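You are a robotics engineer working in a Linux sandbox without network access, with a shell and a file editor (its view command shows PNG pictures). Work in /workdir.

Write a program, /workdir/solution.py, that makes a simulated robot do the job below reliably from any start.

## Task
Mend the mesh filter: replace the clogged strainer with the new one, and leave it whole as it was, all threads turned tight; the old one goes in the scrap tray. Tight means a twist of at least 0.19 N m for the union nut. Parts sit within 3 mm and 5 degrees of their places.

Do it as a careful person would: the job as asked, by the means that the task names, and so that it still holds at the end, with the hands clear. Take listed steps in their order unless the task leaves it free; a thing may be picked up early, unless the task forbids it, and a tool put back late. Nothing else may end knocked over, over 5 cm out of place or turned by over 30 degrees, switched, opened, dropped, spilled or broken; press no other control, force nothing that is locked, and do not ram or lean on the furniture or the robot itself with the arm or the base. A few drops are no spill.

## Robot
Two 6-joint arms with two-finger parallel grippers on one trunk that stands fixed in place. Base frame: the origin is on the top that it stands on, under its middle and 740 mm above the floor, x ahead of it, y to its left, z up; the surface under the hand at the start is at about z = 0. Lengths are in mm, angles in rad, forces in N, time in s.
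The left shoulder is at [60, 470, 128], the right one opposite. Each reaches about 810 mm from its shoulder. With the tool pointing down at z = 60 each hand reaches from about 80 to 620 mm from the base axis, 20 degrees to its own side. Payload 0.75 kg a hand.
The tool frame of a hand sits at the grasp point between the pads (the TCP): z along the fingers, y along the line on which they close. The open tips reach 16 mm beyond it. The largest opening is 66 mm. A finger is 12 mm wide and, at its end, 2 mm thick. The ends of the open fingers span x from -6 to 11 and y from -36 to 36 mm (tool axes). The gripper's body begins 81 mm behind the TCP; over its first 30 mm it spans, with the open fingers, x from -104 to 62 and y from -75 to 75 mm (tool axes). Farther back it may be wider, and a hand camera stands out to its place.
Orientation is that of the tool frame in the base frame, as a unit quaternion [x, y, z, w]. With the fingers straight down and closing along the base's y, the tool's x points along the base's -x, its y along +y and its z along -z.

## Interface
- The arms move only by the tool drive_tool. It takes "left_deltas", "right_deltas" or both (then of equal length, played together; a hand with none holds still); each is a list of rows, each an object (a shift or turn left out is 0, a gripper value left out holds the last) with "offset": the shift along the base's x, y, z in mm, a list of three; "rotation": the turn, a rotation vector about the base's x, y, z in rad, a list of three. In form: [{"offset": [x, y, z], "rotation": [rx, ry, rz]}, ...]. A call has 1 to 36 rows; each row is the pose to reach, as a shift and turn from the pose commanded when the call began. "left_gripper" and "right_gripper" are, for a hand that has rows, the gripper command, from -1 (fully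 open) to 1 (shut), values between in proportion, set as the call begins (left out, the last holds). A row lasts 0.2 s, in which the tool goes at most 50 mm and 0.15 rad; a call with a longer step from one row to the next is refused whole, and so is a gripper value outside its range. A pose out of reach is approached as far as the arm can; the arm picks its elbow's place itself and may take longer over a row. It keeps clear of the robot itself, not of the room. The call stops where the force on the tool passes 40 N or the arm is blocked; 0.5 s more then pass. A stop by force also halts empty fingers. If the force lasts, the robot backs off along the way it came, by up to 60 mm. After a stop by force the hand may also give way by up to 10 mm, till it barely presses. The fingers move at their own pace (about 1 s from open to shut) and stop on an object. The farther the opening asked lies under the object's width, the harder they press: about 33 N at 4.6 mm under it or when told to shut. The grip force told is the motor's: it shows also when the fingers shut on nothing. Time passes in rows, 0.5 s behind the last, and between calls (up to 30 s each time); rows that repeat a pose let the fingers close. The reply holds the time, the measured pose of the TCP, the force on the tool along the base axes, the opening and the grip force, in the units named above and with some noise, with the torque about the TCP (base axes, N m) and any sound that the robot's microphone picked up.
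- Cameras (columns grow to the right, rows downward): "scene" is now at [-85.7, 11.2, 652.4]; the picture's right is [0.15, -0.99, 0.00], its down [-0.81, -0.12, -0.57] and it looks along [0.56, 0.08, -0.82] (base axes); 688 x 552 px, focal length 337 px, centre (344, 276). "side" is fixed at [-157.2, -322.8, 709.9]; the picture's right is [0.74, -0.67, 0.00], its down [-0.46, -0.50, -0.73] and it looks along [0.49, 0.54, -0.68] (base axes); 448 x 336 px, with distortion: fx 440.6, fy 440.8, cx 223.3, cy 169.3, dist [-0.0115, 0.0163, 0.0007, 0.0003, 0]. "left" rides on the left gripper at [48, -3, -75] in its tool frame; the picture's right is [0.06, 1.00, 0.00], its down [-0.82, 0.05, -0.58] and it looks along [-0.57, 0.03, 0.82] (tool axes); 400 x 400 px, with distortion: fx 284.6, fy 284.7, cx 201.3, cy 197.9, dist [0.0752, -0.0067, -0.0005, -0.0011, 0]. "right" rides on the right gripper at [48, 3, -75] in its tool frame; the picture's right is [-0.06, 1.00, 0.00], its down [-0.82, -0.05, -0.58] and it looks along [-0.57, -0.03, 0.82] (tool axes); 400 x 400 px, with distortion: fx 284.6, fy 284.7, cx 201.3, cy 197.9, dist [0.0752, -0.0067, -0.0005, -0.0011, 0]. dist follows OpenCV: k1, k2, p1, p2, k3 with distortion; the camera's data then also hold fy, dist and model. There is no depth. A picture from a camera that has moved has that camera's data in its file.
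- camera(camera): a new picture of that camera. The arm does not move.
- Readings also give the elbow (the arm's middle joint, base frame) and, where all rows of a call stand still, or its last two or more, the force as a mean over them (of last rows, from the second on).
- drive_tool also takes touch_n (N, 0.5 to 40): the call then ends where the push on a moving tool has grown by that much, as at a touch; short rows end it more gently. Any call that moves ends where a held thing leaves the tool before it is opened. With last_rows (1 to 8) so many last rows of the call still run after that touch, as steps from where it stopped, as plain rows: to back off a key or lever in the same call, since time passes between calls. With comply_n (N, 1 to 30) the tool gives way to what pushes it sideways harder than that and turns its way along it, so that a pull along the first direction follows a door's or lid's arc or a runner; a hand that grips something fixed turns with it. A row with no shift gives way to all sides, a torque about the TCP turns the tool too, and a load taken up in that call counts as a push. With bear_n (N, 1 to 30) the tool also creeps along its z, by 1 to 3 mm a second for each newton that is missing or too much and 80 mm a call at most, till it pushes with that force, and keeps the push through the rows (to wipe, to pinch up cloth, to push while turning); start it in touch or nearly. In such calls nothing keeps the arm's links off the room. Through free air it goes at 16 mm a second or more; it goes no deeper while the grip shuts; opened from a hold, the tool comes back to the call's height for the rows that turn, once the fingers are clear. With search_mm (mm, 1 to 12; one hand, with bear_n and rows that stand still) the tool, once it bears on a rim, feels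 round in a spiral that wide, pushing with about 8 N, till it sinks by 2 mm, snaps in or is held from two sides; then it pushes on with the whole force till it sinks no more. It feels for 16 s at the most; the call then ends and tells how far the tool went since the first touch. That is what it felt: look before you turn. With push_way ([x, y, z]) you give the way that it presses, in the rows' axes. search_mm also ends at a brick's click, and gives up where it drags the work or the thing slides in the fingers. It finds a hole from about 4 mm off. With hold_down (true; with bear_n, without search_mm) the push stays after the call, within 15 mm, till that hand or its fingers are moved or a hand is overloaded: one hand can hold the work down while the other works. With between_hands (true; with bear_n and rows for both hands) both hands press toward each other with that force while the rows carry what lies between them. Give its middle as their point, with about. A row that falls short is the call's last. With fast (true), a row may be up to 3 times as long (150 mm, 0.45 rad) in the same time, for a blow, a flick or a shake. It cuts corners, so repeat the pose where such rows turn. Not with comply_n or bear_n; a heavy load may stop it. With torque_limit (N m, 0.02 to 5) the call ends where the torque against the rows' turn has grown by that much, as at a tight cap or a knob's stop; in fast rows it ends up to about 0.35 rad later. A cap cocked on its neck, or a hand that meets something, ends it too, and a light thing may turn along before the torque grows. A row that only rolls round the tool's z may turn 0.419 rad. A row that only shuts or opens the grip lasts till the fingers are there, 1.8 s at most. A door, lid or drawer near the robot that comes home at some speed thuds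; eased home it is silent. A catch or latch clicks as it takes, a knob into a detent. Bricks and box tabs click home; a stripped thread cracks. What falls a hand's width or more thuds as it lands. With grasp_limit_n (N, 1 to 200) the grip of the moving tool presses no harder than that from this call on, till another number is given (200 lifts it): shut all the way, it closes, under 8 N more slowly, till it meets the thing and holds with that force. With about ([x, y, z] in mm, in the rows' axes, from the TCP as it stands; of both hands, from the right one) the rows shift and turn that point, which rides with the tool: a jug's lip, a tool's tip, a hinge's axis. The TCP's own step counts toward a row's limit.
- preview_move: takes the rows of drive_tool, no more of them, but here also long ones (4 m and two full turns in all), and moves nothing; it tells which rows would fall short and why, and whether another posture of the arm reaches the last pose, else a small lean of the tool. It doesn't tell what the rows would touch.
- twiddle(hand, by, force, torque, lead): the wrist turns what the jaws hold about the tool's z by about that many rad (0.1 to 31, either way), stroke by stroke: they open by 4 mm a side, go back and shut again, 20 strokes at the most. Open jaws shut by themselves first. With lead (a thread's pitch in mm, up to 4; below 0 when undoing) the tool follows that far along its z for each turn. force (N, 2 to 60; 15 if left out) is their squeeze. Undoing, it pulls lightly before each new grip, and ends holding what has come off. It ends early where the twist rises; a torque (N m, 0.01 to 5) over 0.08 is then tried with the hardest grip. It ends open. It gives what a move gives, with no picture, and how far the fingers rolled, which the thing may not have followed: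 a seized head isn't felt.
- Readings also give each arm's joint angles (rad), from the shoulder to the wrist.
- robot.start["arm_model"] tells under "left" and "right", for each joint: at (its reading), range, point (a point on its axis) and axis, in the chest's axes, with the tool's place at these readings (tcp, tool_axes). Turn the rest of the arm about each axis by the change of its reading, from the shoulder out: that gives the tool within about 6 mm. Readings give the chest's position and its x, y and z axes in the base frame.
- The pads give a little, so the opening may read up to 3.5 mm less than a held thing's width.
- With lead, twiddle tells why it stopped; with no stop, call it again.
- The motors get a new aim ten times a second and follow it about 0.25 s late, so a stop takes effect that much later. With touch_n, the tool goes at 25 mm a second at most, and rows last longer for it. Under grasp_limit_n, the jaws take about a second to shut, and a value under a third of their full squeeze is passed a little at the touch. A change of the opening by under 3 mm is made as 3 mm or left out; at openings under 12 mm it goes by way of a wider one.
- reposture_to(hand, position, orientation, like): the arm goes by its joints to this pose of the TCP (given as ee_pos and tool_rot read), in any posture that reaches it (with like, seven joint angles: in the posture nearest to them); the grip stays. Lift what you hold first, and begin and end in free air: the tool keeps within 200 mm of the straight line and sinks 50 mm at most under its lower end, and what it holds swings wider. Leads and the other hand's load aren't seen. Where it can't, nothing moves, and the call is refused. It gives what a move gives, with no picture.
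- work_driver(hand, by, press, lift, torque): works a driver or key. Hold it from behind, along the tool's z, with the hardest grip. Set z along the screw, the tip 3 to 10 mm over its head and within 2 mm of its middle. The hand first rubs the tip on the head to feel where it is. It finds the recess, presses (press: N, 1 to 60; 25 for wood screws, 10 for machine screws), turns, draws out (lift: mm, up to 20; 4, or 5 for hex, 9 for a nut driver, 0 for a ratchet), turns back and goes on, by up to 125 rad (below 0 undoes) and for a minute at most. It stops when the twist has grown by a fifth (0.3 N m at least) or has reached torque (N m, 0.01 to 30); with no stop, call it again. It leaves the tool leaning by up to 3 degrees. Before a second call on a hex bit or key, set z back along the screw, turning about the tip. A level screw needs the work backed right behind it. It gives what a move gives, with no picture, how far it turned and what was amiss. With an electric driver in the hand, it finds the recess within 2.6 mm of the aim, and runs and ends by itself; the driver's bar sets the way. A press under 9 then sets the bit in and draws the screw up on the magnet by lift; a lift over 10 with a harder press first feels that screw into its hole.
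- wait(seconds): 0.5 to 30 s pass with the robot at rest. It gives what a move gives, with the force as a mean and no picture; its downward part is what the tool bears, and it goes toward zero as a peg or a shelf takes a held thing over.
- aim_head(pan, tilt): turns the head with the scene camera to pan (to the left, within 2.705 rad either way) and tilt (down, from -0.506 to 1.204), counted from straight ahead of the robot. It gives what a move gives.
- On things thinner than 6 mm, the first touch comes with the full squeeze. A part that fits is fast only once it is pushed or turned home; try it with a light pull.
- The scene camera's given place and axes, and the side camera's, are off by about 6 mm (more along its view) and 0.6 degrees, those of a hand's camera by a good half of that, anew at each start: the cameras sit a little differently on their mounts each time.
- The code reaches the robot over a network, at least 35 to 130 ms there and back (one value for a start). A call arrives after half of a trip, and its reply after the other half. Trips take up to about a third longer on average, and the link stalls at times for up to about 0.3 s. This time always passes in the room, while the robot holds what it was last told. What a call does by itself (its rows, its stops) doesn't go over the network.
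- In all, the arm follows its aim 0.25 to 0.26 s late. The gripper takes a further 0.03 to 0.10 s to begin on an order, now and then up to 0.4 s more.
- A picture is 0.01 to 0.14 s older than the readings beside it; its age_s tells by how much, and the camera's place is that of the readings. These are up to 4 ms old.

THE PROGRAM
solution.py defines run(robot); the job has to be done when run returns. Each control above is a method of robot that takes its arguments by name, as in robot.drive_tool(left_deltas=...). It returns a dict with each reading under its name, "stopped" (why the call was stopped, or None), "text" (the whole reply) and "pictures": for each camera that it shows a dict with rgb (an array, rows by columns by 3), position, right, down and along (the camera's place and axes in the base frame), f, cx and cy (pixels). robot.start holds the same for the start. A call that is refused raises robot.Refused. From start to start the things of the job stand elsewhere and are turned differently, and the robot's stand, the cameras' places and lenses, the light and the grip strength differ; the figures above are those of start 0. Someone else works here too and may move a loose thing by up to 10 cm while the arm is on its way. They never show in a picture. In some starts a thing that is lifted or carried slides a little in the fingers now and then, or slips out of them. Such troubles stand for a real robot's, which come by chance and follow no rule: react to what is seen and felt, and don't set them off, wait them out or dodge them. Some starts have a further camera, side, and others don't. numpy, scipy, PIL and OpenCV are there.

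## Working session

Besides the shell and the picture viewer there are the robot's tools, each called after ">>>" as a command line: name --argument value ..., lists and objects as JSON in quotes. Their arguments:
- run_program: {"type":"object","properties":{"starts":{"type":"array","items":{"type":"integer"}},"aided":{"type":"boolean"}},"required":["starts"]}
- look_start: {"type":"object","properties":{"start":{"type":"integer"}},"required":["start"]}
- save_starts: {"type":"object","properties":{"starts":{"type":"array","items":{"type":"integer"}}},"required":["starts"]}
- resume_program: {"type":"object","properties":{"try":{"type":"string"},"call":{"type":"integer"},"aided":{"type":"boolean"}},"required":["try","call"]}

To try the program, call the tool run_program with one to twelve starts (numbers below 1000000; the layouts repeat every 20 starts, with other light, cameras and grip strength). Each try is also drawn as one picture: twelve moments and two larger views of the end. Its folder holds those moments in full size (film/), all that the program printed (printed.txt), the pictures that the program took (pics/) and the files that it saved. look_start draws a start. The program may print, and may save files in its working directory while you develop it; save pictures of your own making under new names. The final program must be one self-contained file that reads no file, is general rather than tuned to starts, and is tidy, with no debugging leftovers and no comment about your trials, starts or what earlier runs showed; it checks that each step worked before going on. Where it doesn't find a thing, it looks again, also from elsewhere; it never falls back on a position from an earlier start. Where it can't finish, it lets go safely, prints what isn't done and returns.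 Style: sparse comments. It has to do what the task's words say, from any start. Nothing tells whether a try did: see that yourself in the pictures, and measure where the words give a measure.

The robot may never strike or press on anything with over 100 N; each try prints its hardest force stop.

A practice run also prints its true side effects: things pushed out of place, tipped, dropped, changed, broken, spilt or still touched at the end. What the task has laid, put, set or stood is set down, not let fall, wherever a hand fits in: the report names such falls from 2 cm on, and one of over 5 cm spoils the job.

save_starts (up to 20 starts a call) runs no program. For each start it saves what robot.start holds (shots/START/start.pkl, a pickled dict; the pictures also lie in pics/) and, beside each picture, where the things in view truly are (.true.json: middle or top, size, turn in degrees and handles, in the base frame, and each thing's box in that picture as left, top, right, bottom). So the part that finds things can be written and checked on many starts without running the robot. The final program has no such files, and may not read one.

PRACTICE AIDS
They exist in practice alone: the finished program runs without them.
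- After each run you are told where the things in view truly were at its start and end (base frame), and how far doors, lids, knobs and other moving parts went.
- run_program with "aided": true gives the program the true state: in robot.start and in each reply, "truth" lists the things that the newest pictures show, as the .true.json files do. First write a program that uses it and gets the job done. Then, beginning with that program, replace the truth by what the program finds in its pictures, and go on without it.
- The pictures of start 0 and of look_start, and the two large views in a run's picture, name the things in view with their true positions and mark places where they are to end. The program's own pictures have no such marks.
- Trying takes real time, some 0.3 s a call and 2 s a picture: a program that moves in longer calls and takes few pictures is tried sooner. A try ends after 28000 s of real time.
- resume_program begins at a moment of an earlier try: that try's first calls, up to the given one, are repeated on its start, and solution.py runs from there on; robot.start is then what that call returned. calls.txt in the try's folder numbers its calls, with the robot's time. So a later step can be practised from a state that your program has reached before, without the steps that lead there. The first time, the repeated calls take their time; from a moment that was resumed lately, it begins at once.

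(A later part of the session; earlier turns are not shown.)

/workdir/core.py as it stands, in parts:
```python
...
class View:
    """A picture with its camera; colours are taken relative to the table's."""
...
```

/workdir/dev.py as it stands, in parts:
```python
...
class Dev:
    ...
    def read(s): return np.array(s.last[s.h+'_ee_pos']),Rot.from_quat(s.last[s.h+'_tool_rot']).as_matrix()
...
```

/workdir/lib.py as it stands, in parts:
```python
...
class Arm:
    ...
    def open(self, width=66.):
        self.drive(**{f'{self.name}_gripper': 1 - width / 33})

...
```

```bash
cd /workdir; cat devpart.py build.py; ls runs; ls runs/024* | head -50
```

```text
import pickle, traceback, time, os
np.set_printoptions(precision=2, suppress=True, linewidth=200)
LOG = []
RESUME = None
def log(*a): print(*[round(float(x), 2) if isinstance(x, (float, np.floating)) else x for x in a])
class Spy:
    def __init__(s, robot): s.r = robot; s.start = robot.start; s.Refused = robot.Refused; s.n = 0; s.truth = robot.start.get('truth'); s.t0 = time.time()
    def __getattr__(s, k):
        f = getattr(s.r, k)
        def g(**kw):
            o = f(**kw); s.n += 1
            if 'truth' in o: s.truth = o['truth']
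            t = [l for l in o['text'].split('\n') if not l.startswith(('left_', 'right_', 'time', 'chest', 'head', 'force stops so', 'stops so far')) and 'joints allow' not in l]
            if k != 'camera' and t: print('   #', s.n, k, *t)
            return o
        return g
def show(a, tag=''):
    q = a.joints()
    log(a.rig.robot.n, tag, a.name[0], a.place(), 'tilt', np.array(a.angles(q)) - (a.tilt, 0), 'F', a.reading('force'), 'Tz', a.reading('wrist_torque')[2], 'w', a.width())
def tr(rig, *names, cam=None):
    if cam: rig.view(cam)
    for t in rig.robot.truth or []:
        if any(n in t['name'] for n in names): print('      true', t['name'], t.get('centre'), 'yaw', t.get('yaw'), 'tilt', t.get('tilt'), t.get('foot_top_z'))
def held(a, *names):
    v = a.look(); show(a, 'held'); tr(a.rig, *names)
    VIEWS.append((a.rig.robot.n, names, a.name, v.rgb.astype(np.float16), v.t, v.R, v.masked, a.pose(), a.point, a.tilt, a.upright(), a.rig.robot.truth))
VIEWS = []
def keep(job, tag):
    r = job.rig.robot; print('=====', tag, 'call', r.n, 'time', job.rig.state['time'], 'real %.0f' % (time.time() - r.t0))
    d = {k: (('arm', v.name) if isinstance(v, Arm) else [a.name for a in v] if k == 'arms' else v) for k, v in vars(job).items() if k != 'rig'}
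    arms = {a.name: {k: v for k, v in vars(a).items() if k != 'rig'} for a in job.arms}
    pickle.dump(dict(job=d, arms=arms, tables=job.rig.tables, n=r.n, tag=tag, start={k: v for k, v in r.start.items()}), open(f'state_{r.n}.pkl', 'wb'))
def maybe_resume(job, steps, robot):
    if not RESUME: return job, steps
    d = pickle.load(open(RESUME, 'rb')); robot.n = d['n']; rig = job.rig; rig.tables = d['tables']
    for n, v in d['arms'].items(): vars(getattr(rig, n)).update(v)
    for k, v in d['job'].items():
        setattr(job, k, [getattr(rig, n) for n in v] if k == 'arms' else getattr(rig, v[1]) if isinstance(v, tuple) and isinstance(v[0], str) else v)
    rig.call('wait', seconds=.5)
    return job, steps[[s[0] for s in steps].index(d['tag']):]
def trace(job): print(traceback.format_exc()[-900:]); [show(a, 'end') for a in job.arms]; tr(job.rig, '', cam='scene')
def finish(job):
    pickle.dump(LOG, open('log.pkl', 'wb')); pickle.dump(VIEWS, open('views.pkl', 'wb'))
    print('===== end call', job.rig.robot.n, 'real %.0f' % (time.time() - job.rig.robot.t0))
"""python3 build.py dev [state.pkl] | final"""
import sys,re
src=open('/workdir/core.py').read()+open('/workdir/job.py').read()
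if sys.argv[1]=='final':
    out=''.join(l for l in src.splitlines(True) if not l.rstrip().endswith('#D'))
else:
    dev=open('/workdir/devpart.py').read()
    if len(sys.argv)>2:
        dev=dev.replace('RESUME = None',f'RESUME = {sys.argv[2]!r}')
        src=src.replace("    robot = Spy(robot)  #D\n","    robot = Spy(robot); robot.start = pickle.load(open(RESUME, 'rb'))['start']\n")
    out=src+'\n\n'+dev
    open('/workdir/lib.py','w').write(out)
open('/workdir/solution.py','w').write(out)
compile(out,'solution.py','exec')
002_start3
003_start3
004_start3
005_start3
006_start3
007_start3
008_start3
009_start3
010_start3
011_start10
011_start12
011_start2
012_start10
013_start10
014_start10
015_start10
016_start10
017_start10
018_start10
019_start10
020_start0
020_start10
021_start0
021_start11
021_start17
021_start3
021_start5
021_start8
022_start0
022_start11
022_start5
023_start100
023_start101
023_start102
023_start104
023_start105
023_start106
023_start107
023_start109
023_start111
023_start112
023_start117
023_start118
024_start142930
024_start261836
024_start26587
024_start318703
024_start470562
024_start48213
024_start55019
024_start604124
024_start730414
024_start877728
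024_start9915
024_start993451
runs/024_start142930:
calls.txt
film
film.png
log.pkl
pics
printed.txt
solution.py
state_0.pkl
state_130.pkl
state_141.pkl
state_185.pkl
state_28.pkl
state_333.pkl
state_67.pkl
state_90.pkl
views.pkl

runs/024_start261836:
calls.txt
film
film.png
log.pkl
pics
printed.txt
solution.py
state_0.pkl
state_124.pkl
state_135.pkl
state_172.pkl
state_211.pkl
state_28.pkl
state_66.pkl
state_88.pkl
views.pkl

runs/024_start26587:
calls.txt
film
film.png
log.pkl
pics
printed.txt
solution.py
state_0.pkl
state_126.pkl
state_137.pkl
state_175.pkl
state_28.pkl
state_67.pkl
```

```bash
cd /workdir; sed -n '/===== fit the new/,$p' runs/024_start318703/printed.txt | cut -c1-200 | head -120
```

```text
===== fit the new strainer and the plug call 146 time 260.0 real 344
   strainer [408.77 -91.3    0.  ] 1.0
search new strainer [408.77 -91.3    0.  ]
   strainer [402.14 -92.46   0.  ] 0.83
   outline [403.11 -91.47  -0.  ] 72 0.9
154 held r [403.16 -90.89  88.9 ] tilt [0. 0.] F [-1.6 -2.5 -1.3] Tz 0.03 w 12.6
      rehearse [-0.89 -1.1  -1.55]
      rehearse [ 0.05 -0.33 -1.24]
159 feel [0. 0. 0.] r [403.31 -90.79  63.04] tilt [ 0.01 -0.01] F [ 1.1  2.4 12.4] Tz 0.04 w 12.6
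      rehearse [0.25 0.31 0.87]
162 feel [1.5 0.  0. ] r [405.05 -91.1   62.63] tilt [ 0.01 -0.  ] F [ 0.9  0.9 11.7] Tz 0.02 w 12.6
      rehearse [0.68 0.76 1.35]
      rehearse [ 0.57 -0.31 -0.44]
      rehearse [-0.83 -0.19 -0.54]
      rehearse [-0.26  0.6   0.05]
171 feel [0.75 1.3  0.  ] r [405.3  -88.44  62.25] tilt [ 0.01 -0.  ] F [ 3.5  5.  12.1] Tz 0.02 w 12.6
      rehearse [-0.01  0.22 -0.44]
174 feel [-0.75  1.3   0.  ] r [402.83 -89.98  61.84] tilt [ 0.01 -0.  ] F [0.1 0.8 9.4] Tz 0.04 w 12.6
      rehearse [0.29 0.28 0.27]
177 feel [-1.5  0.   0. ] r [401.88 -91.24  61.55] tilt [ 0.01 -0.  ] F [ 0.9  1.  11.6] Tz 0.01 w 12.6
      rehearse [ 0.25  0.12 -1.14]
180 feel [-0.75 -1.3   0.  ] r [403.   -91.98  61.44] tilt [ 0.01 -0.  ] F [ 4.2  4.1 11.8] Tz 0.01 w 12.6
      rehearse [ 0.23 -0.55 -0.72]
      rehearse [-0.04  0.97  1.15]
      rehearse [-0.35  0.13 -0.03]
187 feel [ 0.75 -1.3   0.  ] r [403.77 -93.55  61.33] tilt [ 0. -0.] F [-5.4 -5.3  8.6] Tz -0.01 w 12.6
Stopped: the plug does not enter the new strainer. Not done: fit the new strainer and the plug; put the bowl back; tighten the union nut
Traceback (most recent call last):
  File "solution.py", line 1049, in run
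    steps[0][1]()
    ~~~~~~~~~~~^^
  File "solution.py", line 955, in fit_strainer
    raise Trouble('the plug does not enter the new strainer')
<run_path>.Trouble: the plug does not enter the new strainer

187 end r [403.77 -93.55  61.33] tilt [ 0. -0.] F [-5.4 -5.3  8.6] Tz -0.01 w 12.6
187 end l [331.22 401.46 240.28] tilt [0.   0.01] F [-0.5 -0.6 -0.2] Tz 0.02 w 42.2
===== end call 191 real 409
```

```bash
cd /workdir; sed -n '/===== put the bowl/,$p' runs/024_start26587/printed.txt | cut -c1-220 | head -60; echo; sed -n '/===== put the bowl/,$p' runs/024_start142930/printed.txt | cut -c1-220 | head -70
```

```text
===== put the bowl back call 175 time 301.8 real 398
   bowl [ 185.02 -135.72    0.  ] 1.0 1.0
search bowl [ 185.02 -135.72    0.  ]
   bowl [ 188.23 -135.01    0.  ] 1.0 1.0
   outline [ 188.39 -134.87    0.  ] 48 0.57
      rehearse [-0.83 -0.32  0.1 ]
188 pinch r [ 189.03 -134.11   93.64] tilt [0. 0.] F [-0.2 -1.3  5.8] Tz -0.07 w 12.8
192 held r [239.21   2.52 141.48] tilt [-0.01 -0.  ] F [ -3.8 -12.5  -7.5] Tz 0.03 w 12.8
      rehearse [ 0.73 -1.87  2.62]
      rehearse [ 0.44 -0.14  1.41]
   # 197 drive_tool stopped in row 12 (right hand): the force on the tool changed by as much as was asked; the commanded pose now lies on the row's line, as far along as the tool got
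Stopped: the bowl does not pass over the plug. Not done: put the bowl back; tighten the union nut
Traceback (most recent call last):
  File "solution.py", line 1049, in run
    steps[0][1]()
    ~~~~~~~~~~~^^
  File "solution.py", line 995, in return_bowl
    raise Trouble('the bowl does not pass over the plug')
<run_path>.Trouble: the bowl does not pass over the plug

197 end r [238.8    8.04 115.76] tilt [0.04 0.  ] F [-3.4 -9.9 -6.6] Tz 0.0 w 12.8
197 end l [331.52 399.89 238.05] tilt [-0.02 -0.  ] F [ 0.2  0.2 -0.7] Tz 0.01 w 41.5
===== end call 201 real 466

===== put the bowl back call 185 time 314.9 real 419
   bowl [ 241.97 -175.14    0.  ] 0.96 1.0
search bowl [ 241.97 -175.14    0.  ]
   bowl [ 246.17 -180.34    0.  ] 1.0 1.0
   outline [ 245.83 -180.59    0.  ] 57 0.68
      rehearse [-1.1  -1.2   0.05]
      rehearse [ 0.68  0.33 -0.34]
198 pinch r [ 245.43 -180.38   93.18] tilt [ 0. -0.] F [1.  3.7 6.3] Tz -0.04 w 12.9
202 held r [334.67 -60.98 141.11] tilt [-0.01  0.  ] F [ -6.2 -10.   -6. ] Tz 0.04 w 9.2
      rehearse [-1.41 -1.94  2.55]
      rehearse [-0.55 -0.59  0.43]
   # 208 drive_tool stopped in row 2 (right hand): the held thing left the tool; the commanded pose is now the measured one
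      rehearse [-2.61 -5.18 -3.9 ]
      rehearse [-1.63 -1.75 -7.48]
      rehearse [-1.51  0.88 -4.56]
      rehearse [ 1.44 -0.99 -2.97]
216 feel [0. 0. 0.] r [336.34 -57.04  62.99] tilt [0.04 0.  ] F [ 1.2  4.  15.5] Tz -0.02 w 0.0
      rehearse [-0.22 -0.85 -3.6 ]
      rehearse [-0.08 -1.7  -2.13]
      rehearse [-0.2  -1.   -2.04]
      rehearse [-1.95 -1.22 -2.1 ]
225 feel [1.5 0.  0. ] r [339.48 -59.59  62.78] tilt [ 0.05 -0.  ] F [ 2.6  4.8 15.6] Tz 0.0 w 0.0
      rehearse [ 0.97  0.47 -1.86]
      rehearse [-0.8  -2.02 -2.25]
      rehearse [ 0.65 -0.15 -1.99]
      rehearse [-1.26 -1.21 -2.  ]
234 feel [0.75 1.3  0.  ] r [339.22 -57.4   62.85] tilt [0.07 0.  ] F [ 0.6  2.1 20.3] Tz -0.03 w 0.0
      rehearse [-0.45 -1.02 -1.81]
      rehearse [ 0.03 -0.14 -1.51]
      rehearse [-0.22 -0.21 -1.33]
      rehearse [-0.18 -0.11 -1.33]
243 feel [-0.75  1.3   0.  ] r [337.15 -56.91  62.77] tilt [0.07 0.  ] F [ 0.3  1.2 25.9] Tz -0.02 w 0.0
      rehearse [-0.24  0.02 -0.83]
246 feel [-1.5  0.   0. ] r [336.73 -58.55  61.97] tilt [0.07 0.  ] F [ 1.1  1.1 25.5] Tz -0.01 w 0.0
      rehearse [ 1.3   4.78 11.09]
      rehearse [0.71 0.53 7.29]
      rehearse [-1.95 -1.86 -1.81]
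      rehearse [-0.14 -1.94 -1.74]
255 feel [-0.75 -1.3   0.  ] r [336.42 -59.63  62.45] tilt [0.06 0.  ] F [ 1.3  3.8 18.4] Tz -0.01 w 0.0
      rehearse [-1.01 -0.45 -1.61]
      rehearse [-0.13 -0.27 -1.53]
      rehearse [ 0.06 -0.91 -1.55]
      rehearse [ 0.2  -1.09 -1.6 ]
264 feel [ 0.75 -1.3   0.  ] r [338.05 -59.87  62.49] tilt [ 0.06 -0.  ] F [ 0.5  2.2 23.9] Tz -0.01 w 0.0
      rehearse [ 1.03 -0.7  -1.8 ]
      rehearse [-0.96 -0.1  -1.7 ]
      rehearse [-0.52 -0.11 -1.91]
      rehearse [-0.09 -0.15 -1.55]
273 feel [3. 0. 0.] r [342.02 -57.21  62.97] tilt [0.08 0.  ] F [ 0.9  1.6 27.4] Tz -0.04 w 0.0
      rehearse [-0.69 -0.13 -1.95]
      rehearse [ 0.41 -0.96 -1.97]
      rehearse [-0.4  -1.12 -1.97]
      rehearse [ 0.07 -0.86 -1.96]
282 feel [2.6 1.5 0. ] r [342.02 -54.71  63.38] tilt [0.09 0.  ] F [ 1.2  2.9 33. ] Tz -0.02 w 0.0
      rehearse [-2.07 -1.75 -2.17]
      rehearse [-1.1  -0.54 -1.85]
      rehearse [-0.86 -0.19 -1.68]
      rehearse [-0.63  0.13 -1.76]
291 feel [1.5 2.6 0. ] r [339.92 -55.9   62.94] tilt [0.1 0. ] F [ 0.8  1.1 35.6] Tz -0.02 w 0.0
      rehearse [-2.36 -0.23 -1.74]
      rehearse [-1.99  0.37 -1.49]
      rehearse [-2.09  0.45 -1.61]
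      rehearse [-2.39  0.04 -1.4 ]
300 feel [0. 3. 0.] r [340.12 -55.61  62.57] tilt [ 0.11 -0.01] F [-2.4 -4.9 35.7] Tz 0.01 w 0.0
      rehearse [-2.76  1.29 -1.51]
      rehearse [-3.15  0.51 -1.1 ]
      rehearse [-3.44  0.89 -1.1 ]
      rehearse [-3.67  0.89 -1.18]
   # 309 drive_tool stopped in row 4 (right hand): the force on the tool passed its limit at 40 N (the readings are from after the stop); the commanded pose is now the measured one
309 feel [-1.5  2.6  0. ] r [340.23 -56.6   62.76] tilt [ 0.12 -0.01] F [3.1 3.9 3.6] Tz 0.01 w 0.0
```

```bash
cd /workdir; cat > vw.py <<'E'
import sys,pickle,numpy as np,cv2
out=sys.argv[1]; rows=[]
for r in sys.argv[2:]:
    V=pickle.load(open(f'runs/{r}/views.pkl','rb'))
    ims=[]
    for v in V:
        im=np.clip(v[3].astype(np.float32)*np.array([150,120,85]),0,255).astype(np.uint8)
        im=np.ascontiguousarray(im[:,:,::-1]); im=cv2.resize(im,(330,330))
        cv2.putText(im,f'{r[4:]} {v[0]} {v[1][0]} t{v[9]:.2f}',(3,322),0,.42,(255,255,255),1)
        ims.append(im)
    while len(ims)<7: ims.append(np.zeros((330,330,3),np.uint8))
    rows.append(np.hstack(ims[:7]))
cv2.imwrite(out,np.vstack(rows))
E
python3 vw.py v/h1.png 024_start318703 024_start26587 024_start142930 024_start9915; grep -n "pinch\|held" runs/024_start{318703,26587,142930}/printed.txt | cut -c1-170
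```

```text
runs/024_start318703/printed.txt:53:89 pinch r [ 290.68 -156.23  143.85] tilt [0. 0.] F [1.4 1.8 8. ] Tz 0.07 w 12.6
runs/024_start318703/printed.txt:54:92 held r [ 290.17 -157.16  142.96] tilt [-0.  0.] F [-4.8 -6.4 -7.4] Tz 0.01 w 12.6
runs/024_start318703/printed.txt:57:98 held r [ 201.42 -275.39   -0.09] tilt [ 0.01 -0.  ] F [ 0.8  3.  11.3] Tz 0.04 w 12.6
runs/024_start318703/printed.txt:62:112 pinch r [ 291.83 -155.83  116.45] tilt [ 0.01 -0.  ] F [0.3 1.8 7.7] Tz 0.03 w 12.6
runs/024_start318703/printed.txt:63:116 held r [200.33 -47.85 169.29] tilt [-0.01 -0.  ] F [ -2.4 -10.   -6.4] Tz -0.02 w 12.6
runs/024_start318703/printed.txt:70:132 held r [199.53 -44.71 258.36] tilt [ 0. -0.] F [ -4.6 -10.9  -8. ] Tz -0.03 w 12.6
runs/024_start318703/printed.txt:80:154 held r [403.16 -90.89  88.9 ] tilt [0. 0.] F [-1.6 -2.5 -1.3] Tz 0.03 w 12.6
runs/024_start26587/printed.txt:48:79 pinch r [237.89   4.77 146.35] tilt [ 0.01 -0.  ] F [ 0.4 -0.1  1.9] Tz -0.02 w 12.8
runs/024_start26587/printed.txt:49:82 held r [238.75   3.95 145.75] tilt [ 0. -0.] F [ -4.5 -13.1  -8.7] Tz 0.03 w 12.8
runs/024_start26587/printed.txt:52:88 held r [ 188.65 -134.55    0.42] tilt [0.01 0.  ] F [ 1.5  1.9 10.2] Tz -0.04 w 12.8
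runs/024_start26587/printed.txt:58:105 pinch r [238.58   4.46 117.46] tilt [0.01 0.  ] F [ 0.  -1.6  5.1] Tz -0.04 w 12.7
runs/024_start26587/printed.txt:59:109 held r [148.17 -45.17 173.18] tilt [0.01 0.  ] F [ 2.1 10.7  2.2] Tz 0.02 w 12.7
runs/024_start26587/printed.txt:66:123 held r [147.21 -48.69 261.76] tilt [ 0. -0.] F [-1.9 -9.2 -6.1] Tz -0.01 w 12.7
runs/024_start26587/printed.txt:76:144 held r [ 250.69 -246.3    86.68] tilt [-0.  0.] F [-0.3 -2.1 -1.2] Tz 0.02 w 12.7
runs/024_start26587/printed.txt:85:161 held r [238.86   4.59  81.93] tilt [-0. -0.] F [ 0.8  1.8 -2.2] Tz 0.01 w 12.7
runs/024_start26587/printed.txt:100:188 pinch r [ 189.03 -134.11   93.64] tilt [0. 0.] F [-0.2 -1.3  5.8] Tz -0.07 w 12.8
runs/024_start26587/printed.txt:101:192 held r [239.21   2.52 141.48] tilt [-0.01 -0.  ] F [ -3.8 -12.5  -7.5] Tz 0.03 w 12.8
runs/024_start142930/printed.txt:48:79 pinch r [337.24 -59.9  146.58] tilt [0.01 0.  ] F [-0.1 -1.   4.2] Tz -0.02 w 12.9
runs/024_start142930/printed.txt:49:82 held r [336.55 -60.41 145.61] tilt [0. 0.] F [ -8.  -13.6  -8.5] Tz 0.0 w 12.9
runs/024_start142930/printed.txt:52:88 held r [ 246.55 -178.83    0.51] tilt [0.01 0.  ] F [1.4 1.7 9.1] Tz -0.02 w 12.9
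runs/024_start142930/printed.txt:60:109 pinch r [337.28 -60.55 117.13] tilt [ 0.02 -0.  ] F [-2.5 -4.2  3.7] Tz -0.01 w 12.6
runs/024_start142930/printed.txt:61:113 held r [197.64 -48.86 173.28] tilt [ 0.01 -0.  ] F [ 3.3 10.9  4. ] Tz -0.03 w 12.6
runs/024_start142930/printed.txt:66:127 held r [196.46 -52.52 264.31] tilt [0. 0.] F [ -3.  -10.3  -7.3] Tz -0.02 w 12.6
runs/024_start142930/printed.txt:76:150 held r [ 410.78 -293.13   85.94] tilt [-0.  0.] F [2.6 0.  0.2] Tz 0.0 w 12.6
runs/024_start142930/printed.txt:86:169 held r [337.9  -59.99  82.79] tilt [-0.  0.] F [ 2.3  2.8 -1.7] Tz 0.01 w 12.6
runs/024_start142930/printed.txt:103:198 pinch r [ 245.43 -180.38   93.18] tilt [ 0. -0.] F [1.  3.7 6.3] Tz -0.04 w 12.9
runs/024_start142930/printed.txt:104:202 held r [334.67 -60.98 141.11] tilt [-0.01  0.  ] F [ -6.2 -10.   -6. ] Tz 0.04 w 9.2
runs/024_start142930/printed.txt:107:   # 208 drive_tool stopped in row 2 (right hand): the held thing left the tool; the commanded pose is now the measured one
```

View /workdir/v/h1.png

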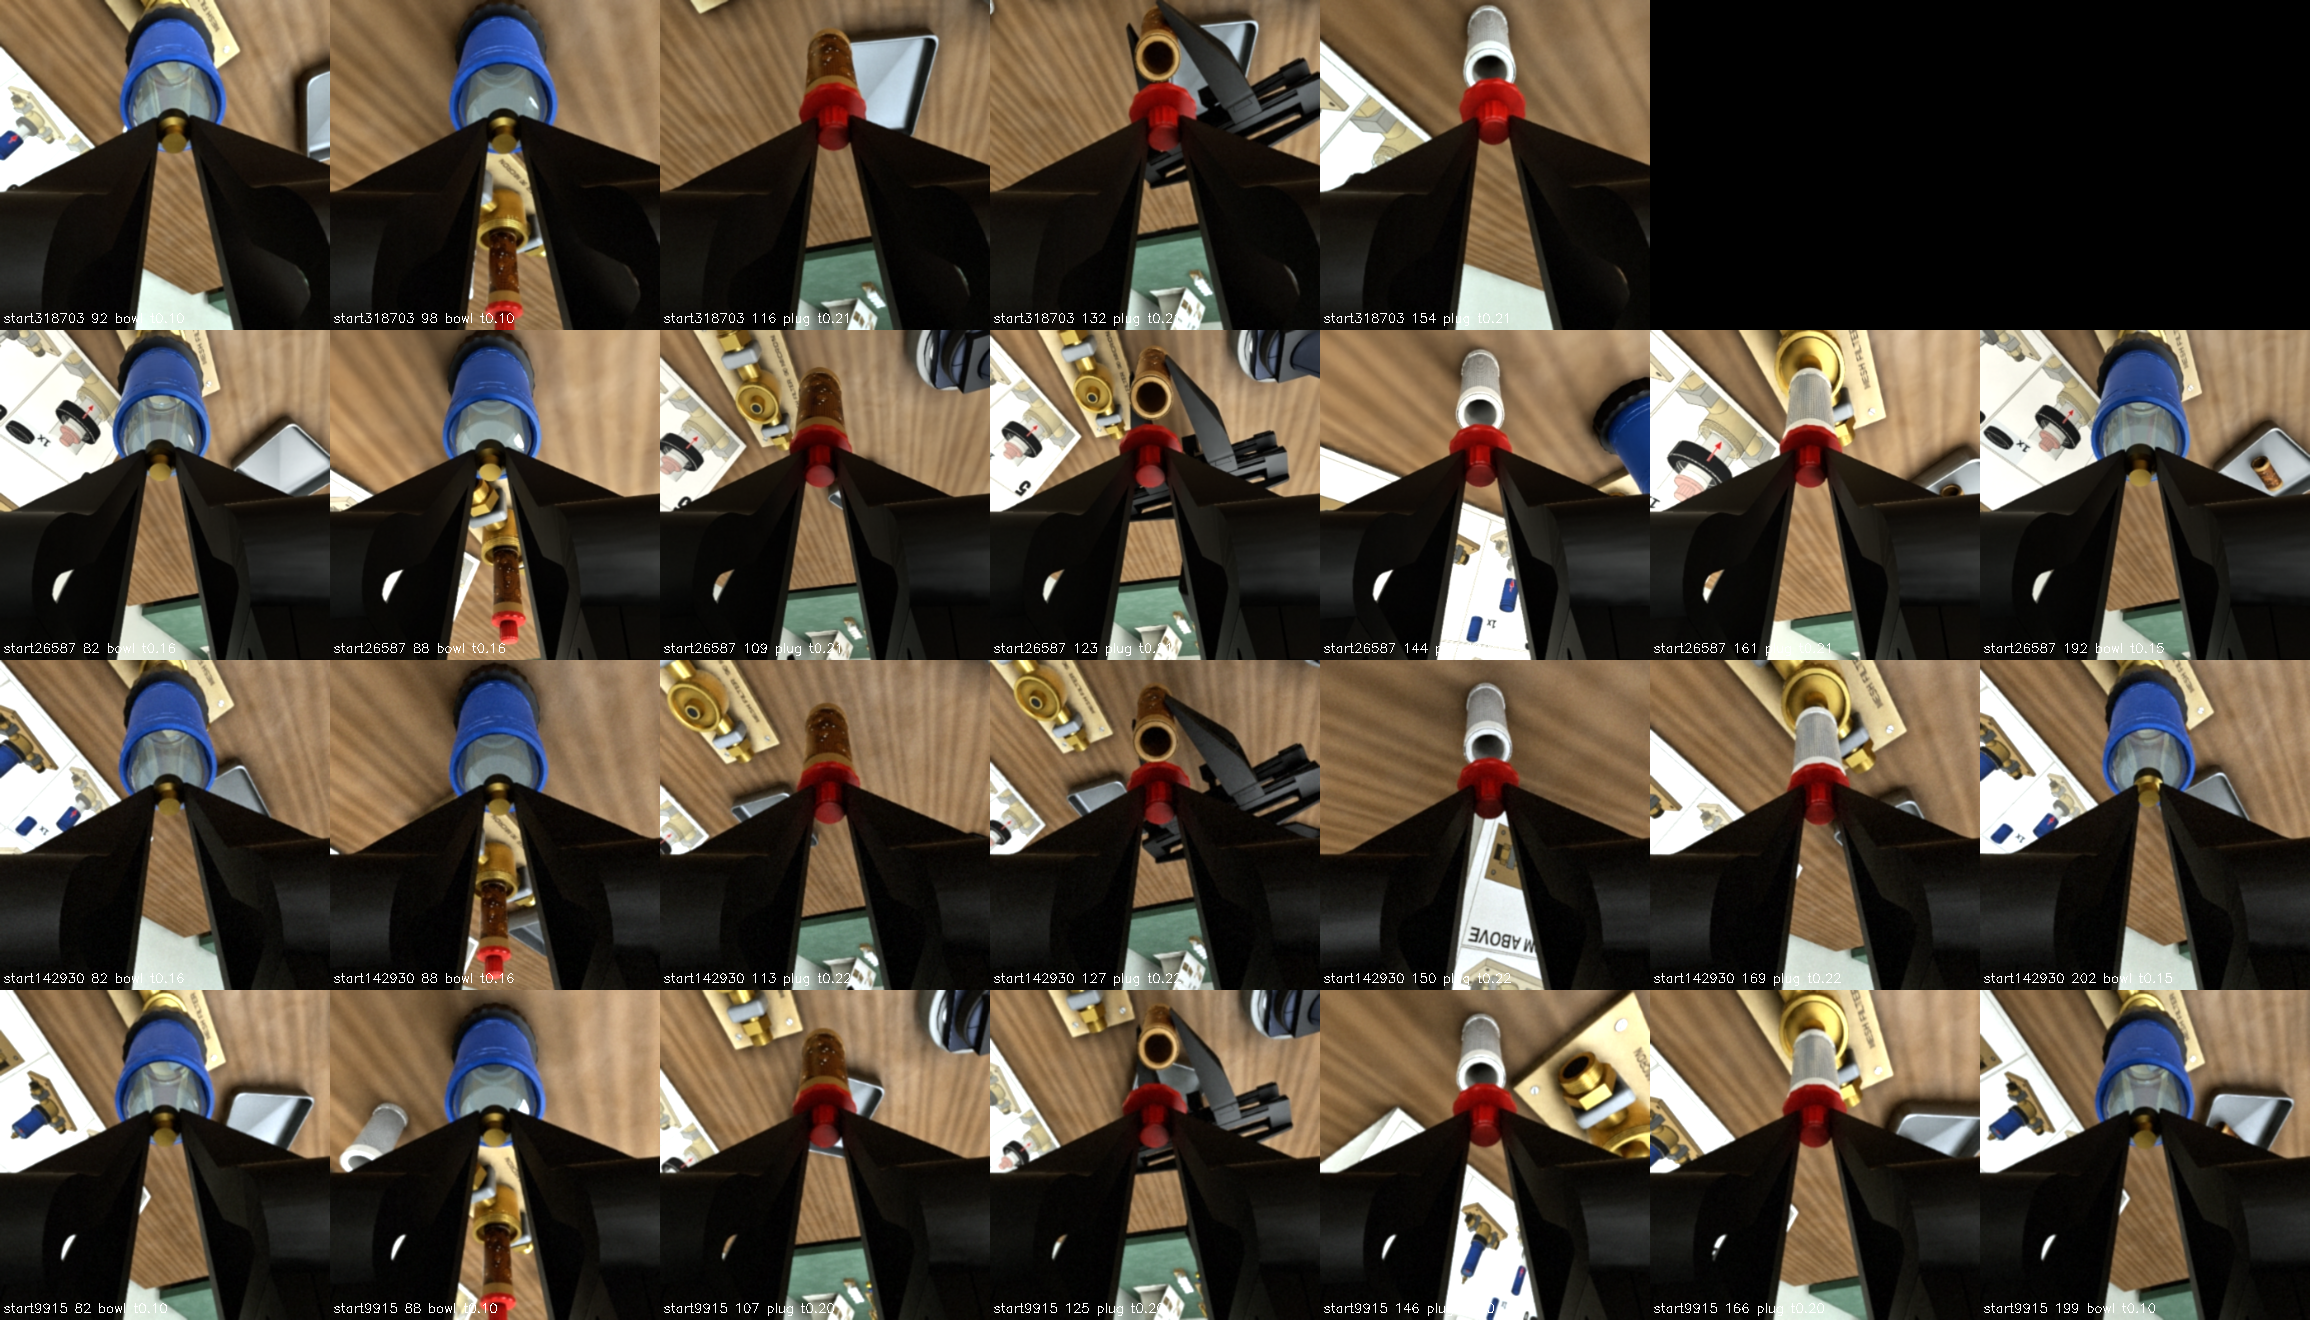

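```bash
cd /workdir; cat > vw2.py <<'E'
import sys,pickle,numpy as np,cv2
out=sys.argv[1]; ims=[]
for a in sys.argv[2:]:
    r,n=a.split(':')
    V=pickle.load(open(f'runs/{r}/views.pkl','rb'))
    v=[v for v in V if v[0]==int(n)][0]
    im=np.clip(v[3].astype(np.float32)*np.array([150,120,85]),0,255).astype(np.uint8)
    im=np.ascontiguousarray(im[:220,110:290,::-1]); im=cv2.resize(im,None,fx=2.6,fy=2.6,interpolation=cv2.INTER_CUBIC)
    cv2.putText(im,f'{r[4:]} {v[0]}',(3,560),0,.6,(255,255,255),1)
    ims.append(im)
while len(ims)%4: ims.append(0*ims[0])
cv2.imwrite(out,np.vstack([np.hstack(ims[i:i+4]) for i in range(0,len(ims),4)]))
E
python3 vw2.py v/h2.png 024_start318703:132 024_start318703:154 024_start9915:125 024_start9915:146 024_start26587:82 024_start26587:192 024_start142930:82 024_start142930:202
```

```text
(no output)
```

View /workdir/v/h2.png

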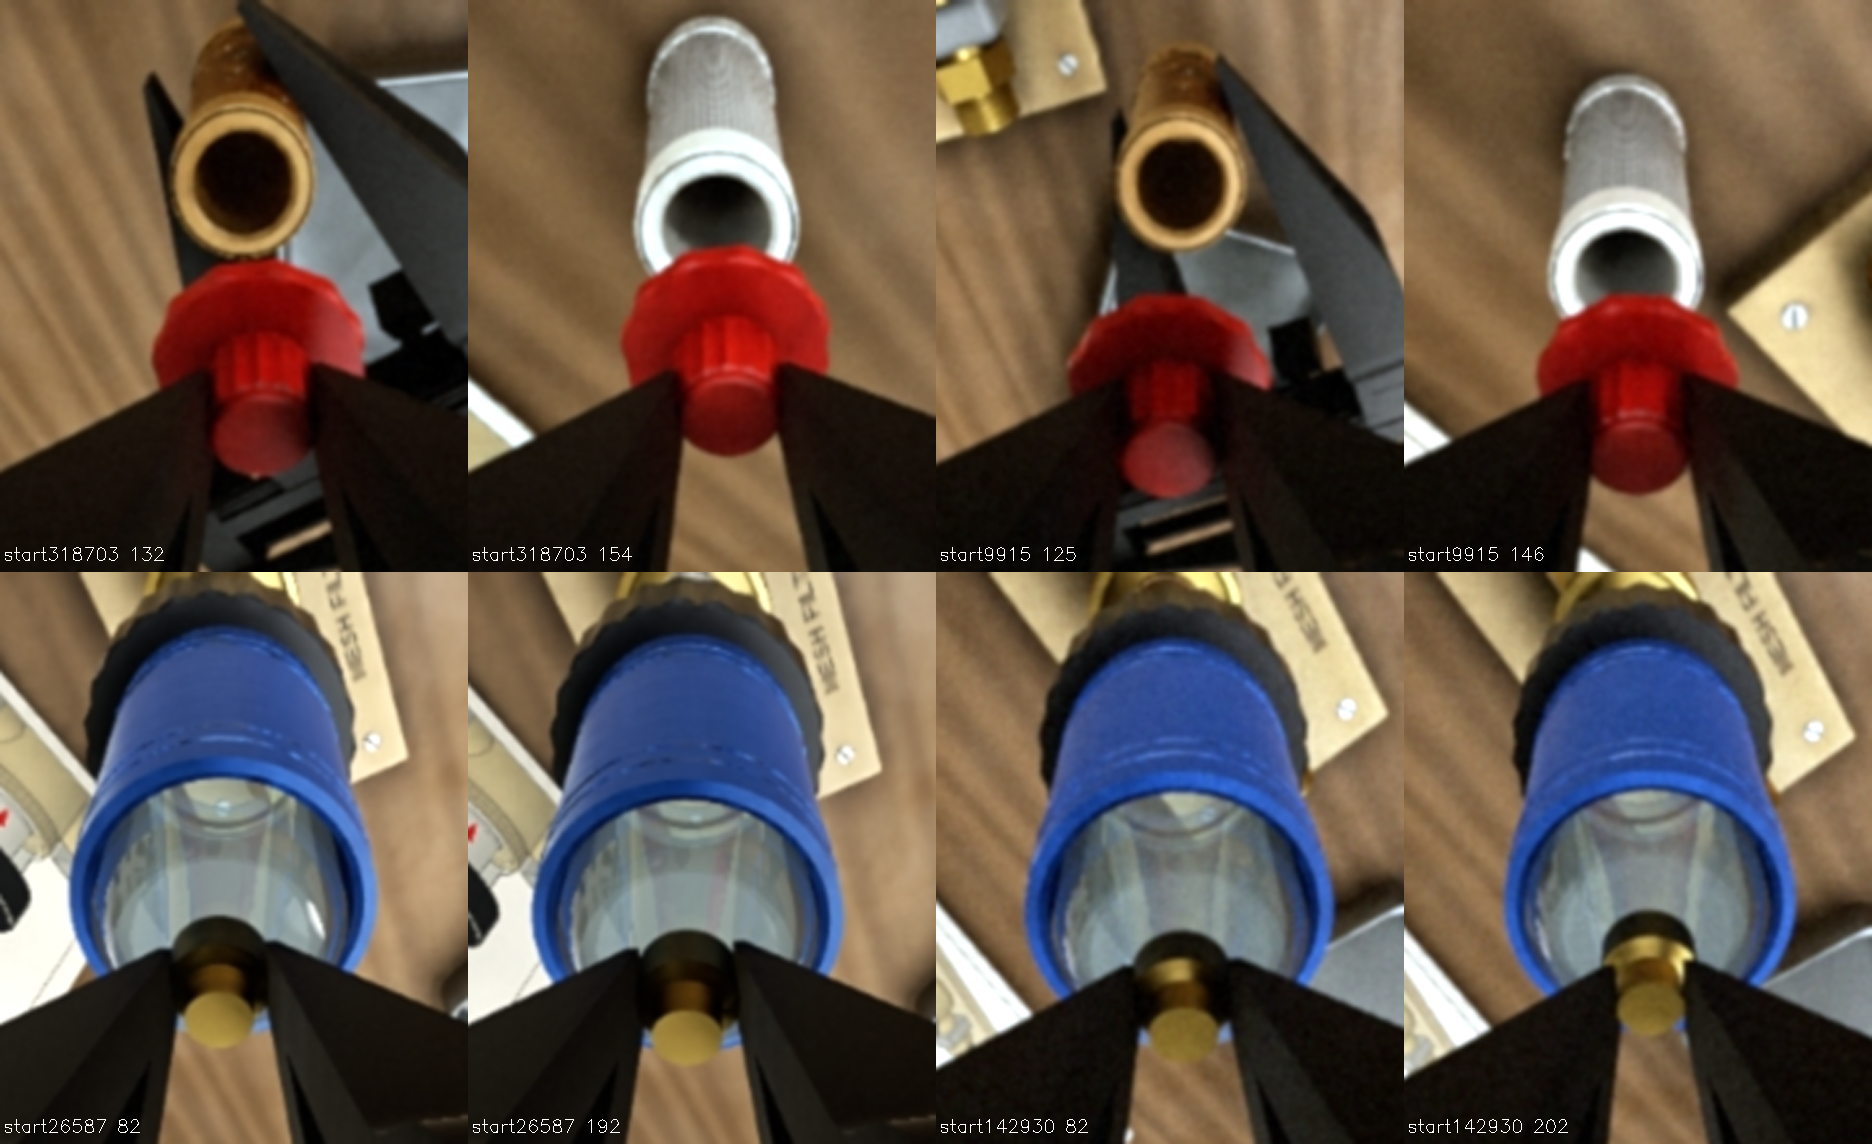

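```bash
cd /workdir; ls runs/024_start26587/film runs/024_start26587/pics | head -60; tail -12 runs/024_start26587/calls.txt | cut -c1-200; python3 - <<'E'
import pickle
V=pickle.load(open('runs/023_start100/views.pkl','rb'))
for v in V[:3]:
    print(v[0],v[1],v[7][0],v[8],v[9])
    for t in v[11]: print('   ',{k:x for k,x in t.items() if k!='box'})
E
```

```text
runs/024_start26587/film:
00_0s.png
01_11s.png
02_36s.png
03_62s.png
04_89s.png
05_116s.png
06_139s.png
07_171s.png
08_214s.png
09_249s.png
10_302s.png
11_342s.png

runs/024_start26587/pics:
000_left.json
000_left.png
000_right.json
000_right.png
000_scene.json
000_scene.png
000_side.json
000_side.png
006_scene.json
006_scene.png
007_scene.json
007_scene.png
008_scene.json
008_scene.png
010_left.json
010_left.png
013_left.json
013_left.png
016_left.json
016_left.png
019_left.json
019_left.png
021_left.json
021_left.png
025_right.json
025_right.png
028_right.json
028_right.png
031_right.json
031_right.png
034_right.json
034_right.png
036_right.json
036_right.png
045_right.json
045_right.png
087_scene.json
087_scene.png
088_scene.json
088_scene.png
091_right.json
091_right.png
103_right.json
103_right.png
110_right.json
190 324.4 s drive_tool
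191 327.3 s drive_tool
192 327.4 s camera
193 328.4 s drive_tool
194 330.0 s drive_tool
195 331.2 s drive_tool
196 332.8 s drive_tool
197 335.8 s drive_tool
198 335.9 s camera
199 337.4 s drive_tool
200 340.8 s drive_tool
201 341.8 s drive_tool
81 ('bowl',) [335.19660746  -3.34354397 145.21543987] [ 33.62798317   0.         107.3662954 ] 0.30416642534171623
    {'name': 'new strainer', 'centre': [319.0, -149.0, 31.0], 'size': [26.0, 26.0, 62.0], 'yaw': -41.0, 'tilt': 0, 'foot_top_z': [0.0, 62.0]}
    {'name': 'swirl plug', 'centre': [330.0, 0.0, 117.0], 'size': [28.0, 28.0, 25.0], 'yaw': -90.0, 'tilt': 0, 'foot_top_z': [104.0, 129.0]}
    {'name': 'filter bowl', 'centre': [330.0, 0.0, 198.0], 'size': [45.0, 45.0, 106.0], 'yaw': -105.0, 'tilt': 2, 'foot_top_z': [144.0, 252.0]}
    {'name': 'light guard sleeve', 'centre': [330.0, 0.0, 194.0], 'size': [46.0, 46.0, 66.0], 'yaw': -165.0, 'tilt': 2, 'foot_top_z': [160.0, 228.0]}
    {'name': 'union nut', 'centre': [330.0, 1.0, 152.0], 'size': [58.0, 58.0, 18.0], 'yaw': -165.0, 'tilt': 2, 'foot_top_z': [142.0, 162.0]}
    {'name': 'sieve scrap', 'top': [289.0, 256.0, 4.0], 'size': [144.0, 104.0], 'yaw': -100.0}
    {'name': 'filter leaflet', 'centre': [535.0, 89.0, 133.0], 'size': [420.0, 193.0, 265.0], 'yaw': -89.0, 'tilt': 0, 'foot_top_z': [0.0, 265.0]}
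    {'name': 'scrap tray', 'centre': [289.0, 256.0, 15.0], 'size': [150.0, 110.0, 30.0], 'yaw': -100.0, 'tilt': 0, 'foot_top_z': [0.0, 30.0]}
87 ('bowl',) [ 234.74407299 -100.60474454    0.47416814] [ 33.62798317   0.         107.3662954 ] 0.30416642534171623
    {'name': 'new strainer', 'centre': [319.0, -149.0, 31.0], 'size': [26.0, 26.0, 62.0], 'yaw': -41.0, 'tilt': 0, 'foot_top_z': [0.0, 62.0]}
    {'name': 'swirl plug', 'centre': [330.0, 0.0, 117.0], 'size': [28.0, 28.0, 25.0], 'yaw': -90.0, 'tilt': 0, 'foot_top_z': [104.0, 129.0]}
    {'name': 'filter bowl', 'centre': [231.0, -99.0, 54.0], 'size': [45.0, 45.0, 106.0], 'yaw': -100.0, 'tilt': 2, 'foot_top_z': [0.0, 107.0]}
    {'name': 'light guard sleeve', 'centre': [231.0, -98.0, 51.0], 'size': [46.0, 46.0, 66.0], 'yaw': -159.0, 'tilt': 0, 'foot_top_z': [18.0, 84.0]}
    {'name': 'union nut', 'centre': [231.0, -98.0, 9.0], 'size': [58.0, 58.0, 18.0], 'yaw': -159.0, 'tilt': 0, 'foot_top_z': [0.0, 18.0]}
    {'name': 'sieve scrap', 'top': [289.0, 256.0, 4.0], 'size': [144.0, 104.0], 'yaw': -100.0}
    {'name': 'scrap tray', 'centre': [289.0, 256.0, 15.0], 'size': [150.0, 110.0, 30.0], 'yaw': -100.0, 'tilt': 0, 'foot_top_z': [0.0, 30.0]}
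    {'name': 'filter leaflet', 'centre': [535.0, 89.0, 133.0], 'size': [420.0, 193.0, 265.0], 'yaw': -89.0, 'tilt': 0, 'foot_top_z': [0.0, 265.0]}
108 ('plug', 'clog') [184.75257005 -39.42643985 173.63783027] [21.56416925  0.         80.14979028] 0.2594581308495257
    {'name': 'new strainer', 'centre': [319.0, -149.0, 31.0], 'size': [26.0, 26.0, 62.0], 'yaw': -41.0, 'tilt': 0, 'foot_top_z': [0.0, 62.0]}
    {'name': 'swirl plug', 'centre': [179.0, -40.0, 240.0], 'size': [28.0, 28.0, 25.0], 'yaw': -76.0, 'tilt': 1, 'foot_top_z': [227.0, 253.0]}
    {'name': 'filter bowl', 'centre': [231.0, -97.0, 53.0], 'size': [45.0, 45.0, 106.0], 'yaw': -100.0, 'tilt': 0, 'foot_top_z': [0.0, 106.0]}
    {'name': 'light guard sleeve', 'centre': [231.0, -98.0, 51.0], 'size': [46.0, 46.0, 66.0], 'yaw': -159.0, 'tilt': 0, 'foot_top_z': [18.0, 84.0]}
    {'name': 'union nut', 'centre': [231.0, -98.0, 9.0], 'size': [58.0, 58.0, 18.0], 'yaw': -159.0, 'tilt': 0, 'foot_top_z': [0.0, 18.0]}
    {'name': 'clogged strainer', 'centre': [179.0, -39.0, 204.0], 'size': [26.0, 26.0, 62.0], 'yaw': -76.0, 'tilt': 1, 'foot_top_z': [173.0, 235.0]}
    {'name': 'sieve scrap', 'top': [289.0, 256.0, 4.0], 'size': [144.0, 104.0], 'yaw': -100.0}
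    {'name': 'scrap tray', 'centre': [289.0, 256.0, 15.0], 'size': [150.0, 110.0, 30.0], 'yaw': -100.0, 'tilt': 0, 'foot_top_z': [0.0, 30.0]}
    {'name': 'filter leaflet', 'centre': [535.0, 89.0, 133.0], 'size': [420.0, 193.0, 265.0], 'yaw': -89.0, 'tilt': 0, 'foot_top_z': [0.0, 265.0]}
```

View /workdir/runs/024_start26587/film.png

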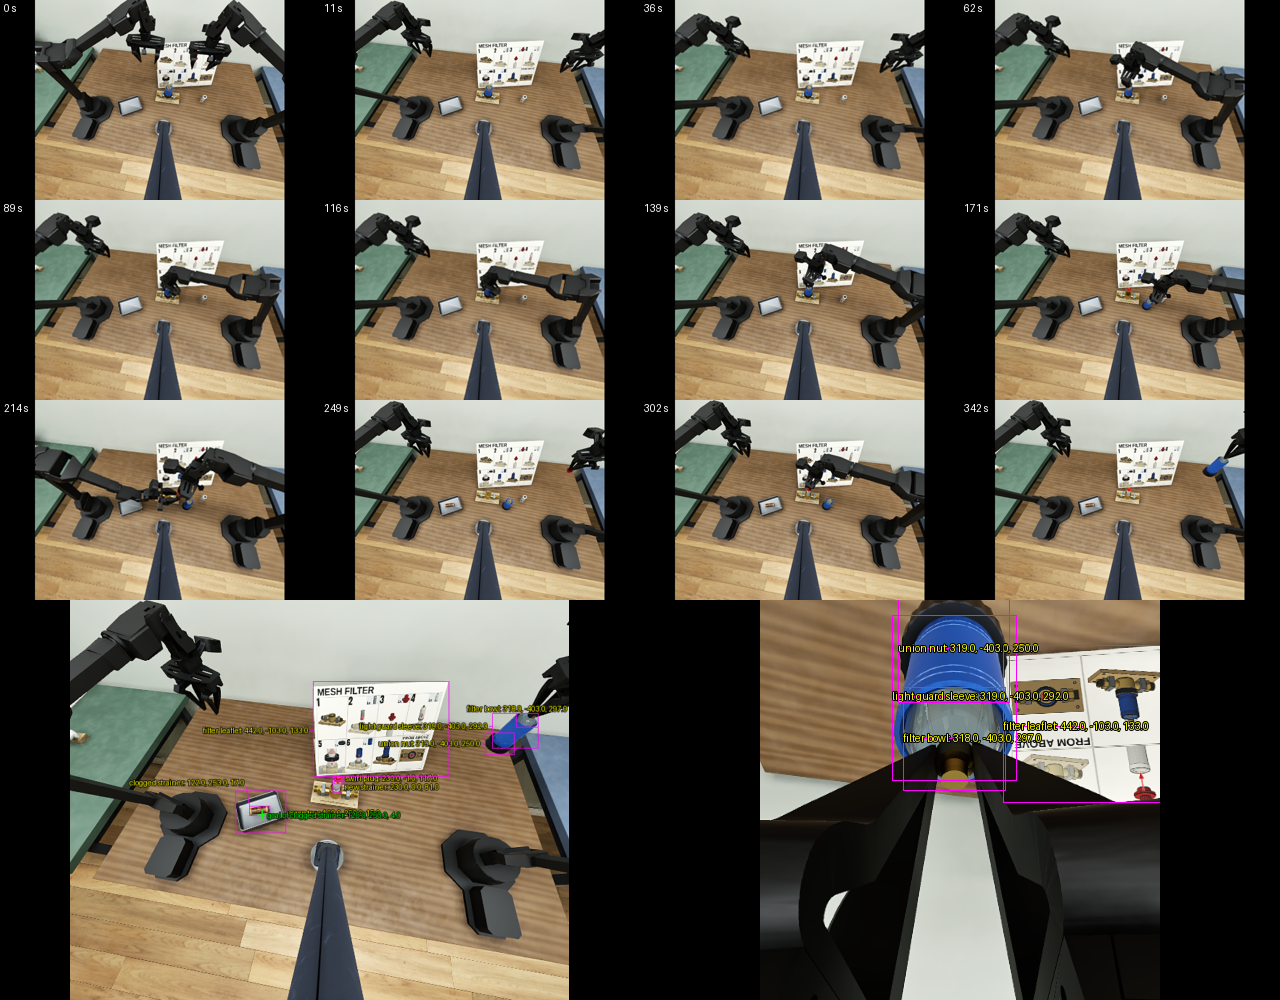

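```bash
cd /workdir; cat > trk.py <<'E'
import pickle,glob,sys,numpy as np,cv2
exec(open('/workdir/core.py').read())
np.set_printoptions(precision=2,suppress=True,linewidth=200)
def load(run):
    st=pickle.load(open(f'{run}/state_0.pkl','rb'))
    out=[]
    for v in pickle.load(open(f'{run}/views.pkl','rb')):
        pic=dict(st['start']['pictures'][v[2]]); 
        w=View(pic,np.ones(3)); w.rgb=v[3].astype(np.float32); r,g,b=w.rgb.transpose(2,0,1)
        w.light=(g+b)/2; w.pale=b-r; w.red=r-g; w.blue=b-3*r; w.grey=b>1.35*r+.05; w.wood=~w.grey&(g>.7*r)&(r>.2)
        w.t,w.R,w.masked=v[4],v[5],v[6]
        out.append(dict(n=v[0],names=v[1],view=w,p=v[7][0],R=v[7][1],point=v[8],tilt=v[9],up=v[10],truth=v[11]))
    return out
def gray(im,lo,hi): return cv2.cvtColor(np.clip((im-lo)/(hi-lo)*255,0,255).astype(np.uint8),cv2.COLOR_GRAY2BGR)
def col(w): return np.ascontiguousarray(np.clip(w.rgb*np.array([150,120,85]),0,255).astype(np.uint8)[:,:,::-1])
E
cat > t4.py <<'E'
from trk import *
rows=[]
for run in ['024_start318703','024_start26587','023_start104','023_start111']:
    V=load('runs/'+run)
    ims=[]
    for k in (0,):
        w=V[k]['view']; r,g,b=w.rgb.transpose(2,0,1)
        ims+=[gray(w.blue,-2,2),gray(b/(r+.05),0,8)]
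    for k in (2,4):
        w=V[k]['view']; r,g,b=w.rgb.transpose(2,0,1)
        ims+=[gray(w.red,-.5,1),gray((r-g)/(r+g+.1),-.2,.8)]
    rows.append(np.hstack([cv2.resize(i[:220,120:280],None,fx=1.8,fy=1.8) for i in ims]))
cv2.imwrite('v/h3.png',np.vstack(rows))
E
python3 t4.py
```

```text
(no output)
```

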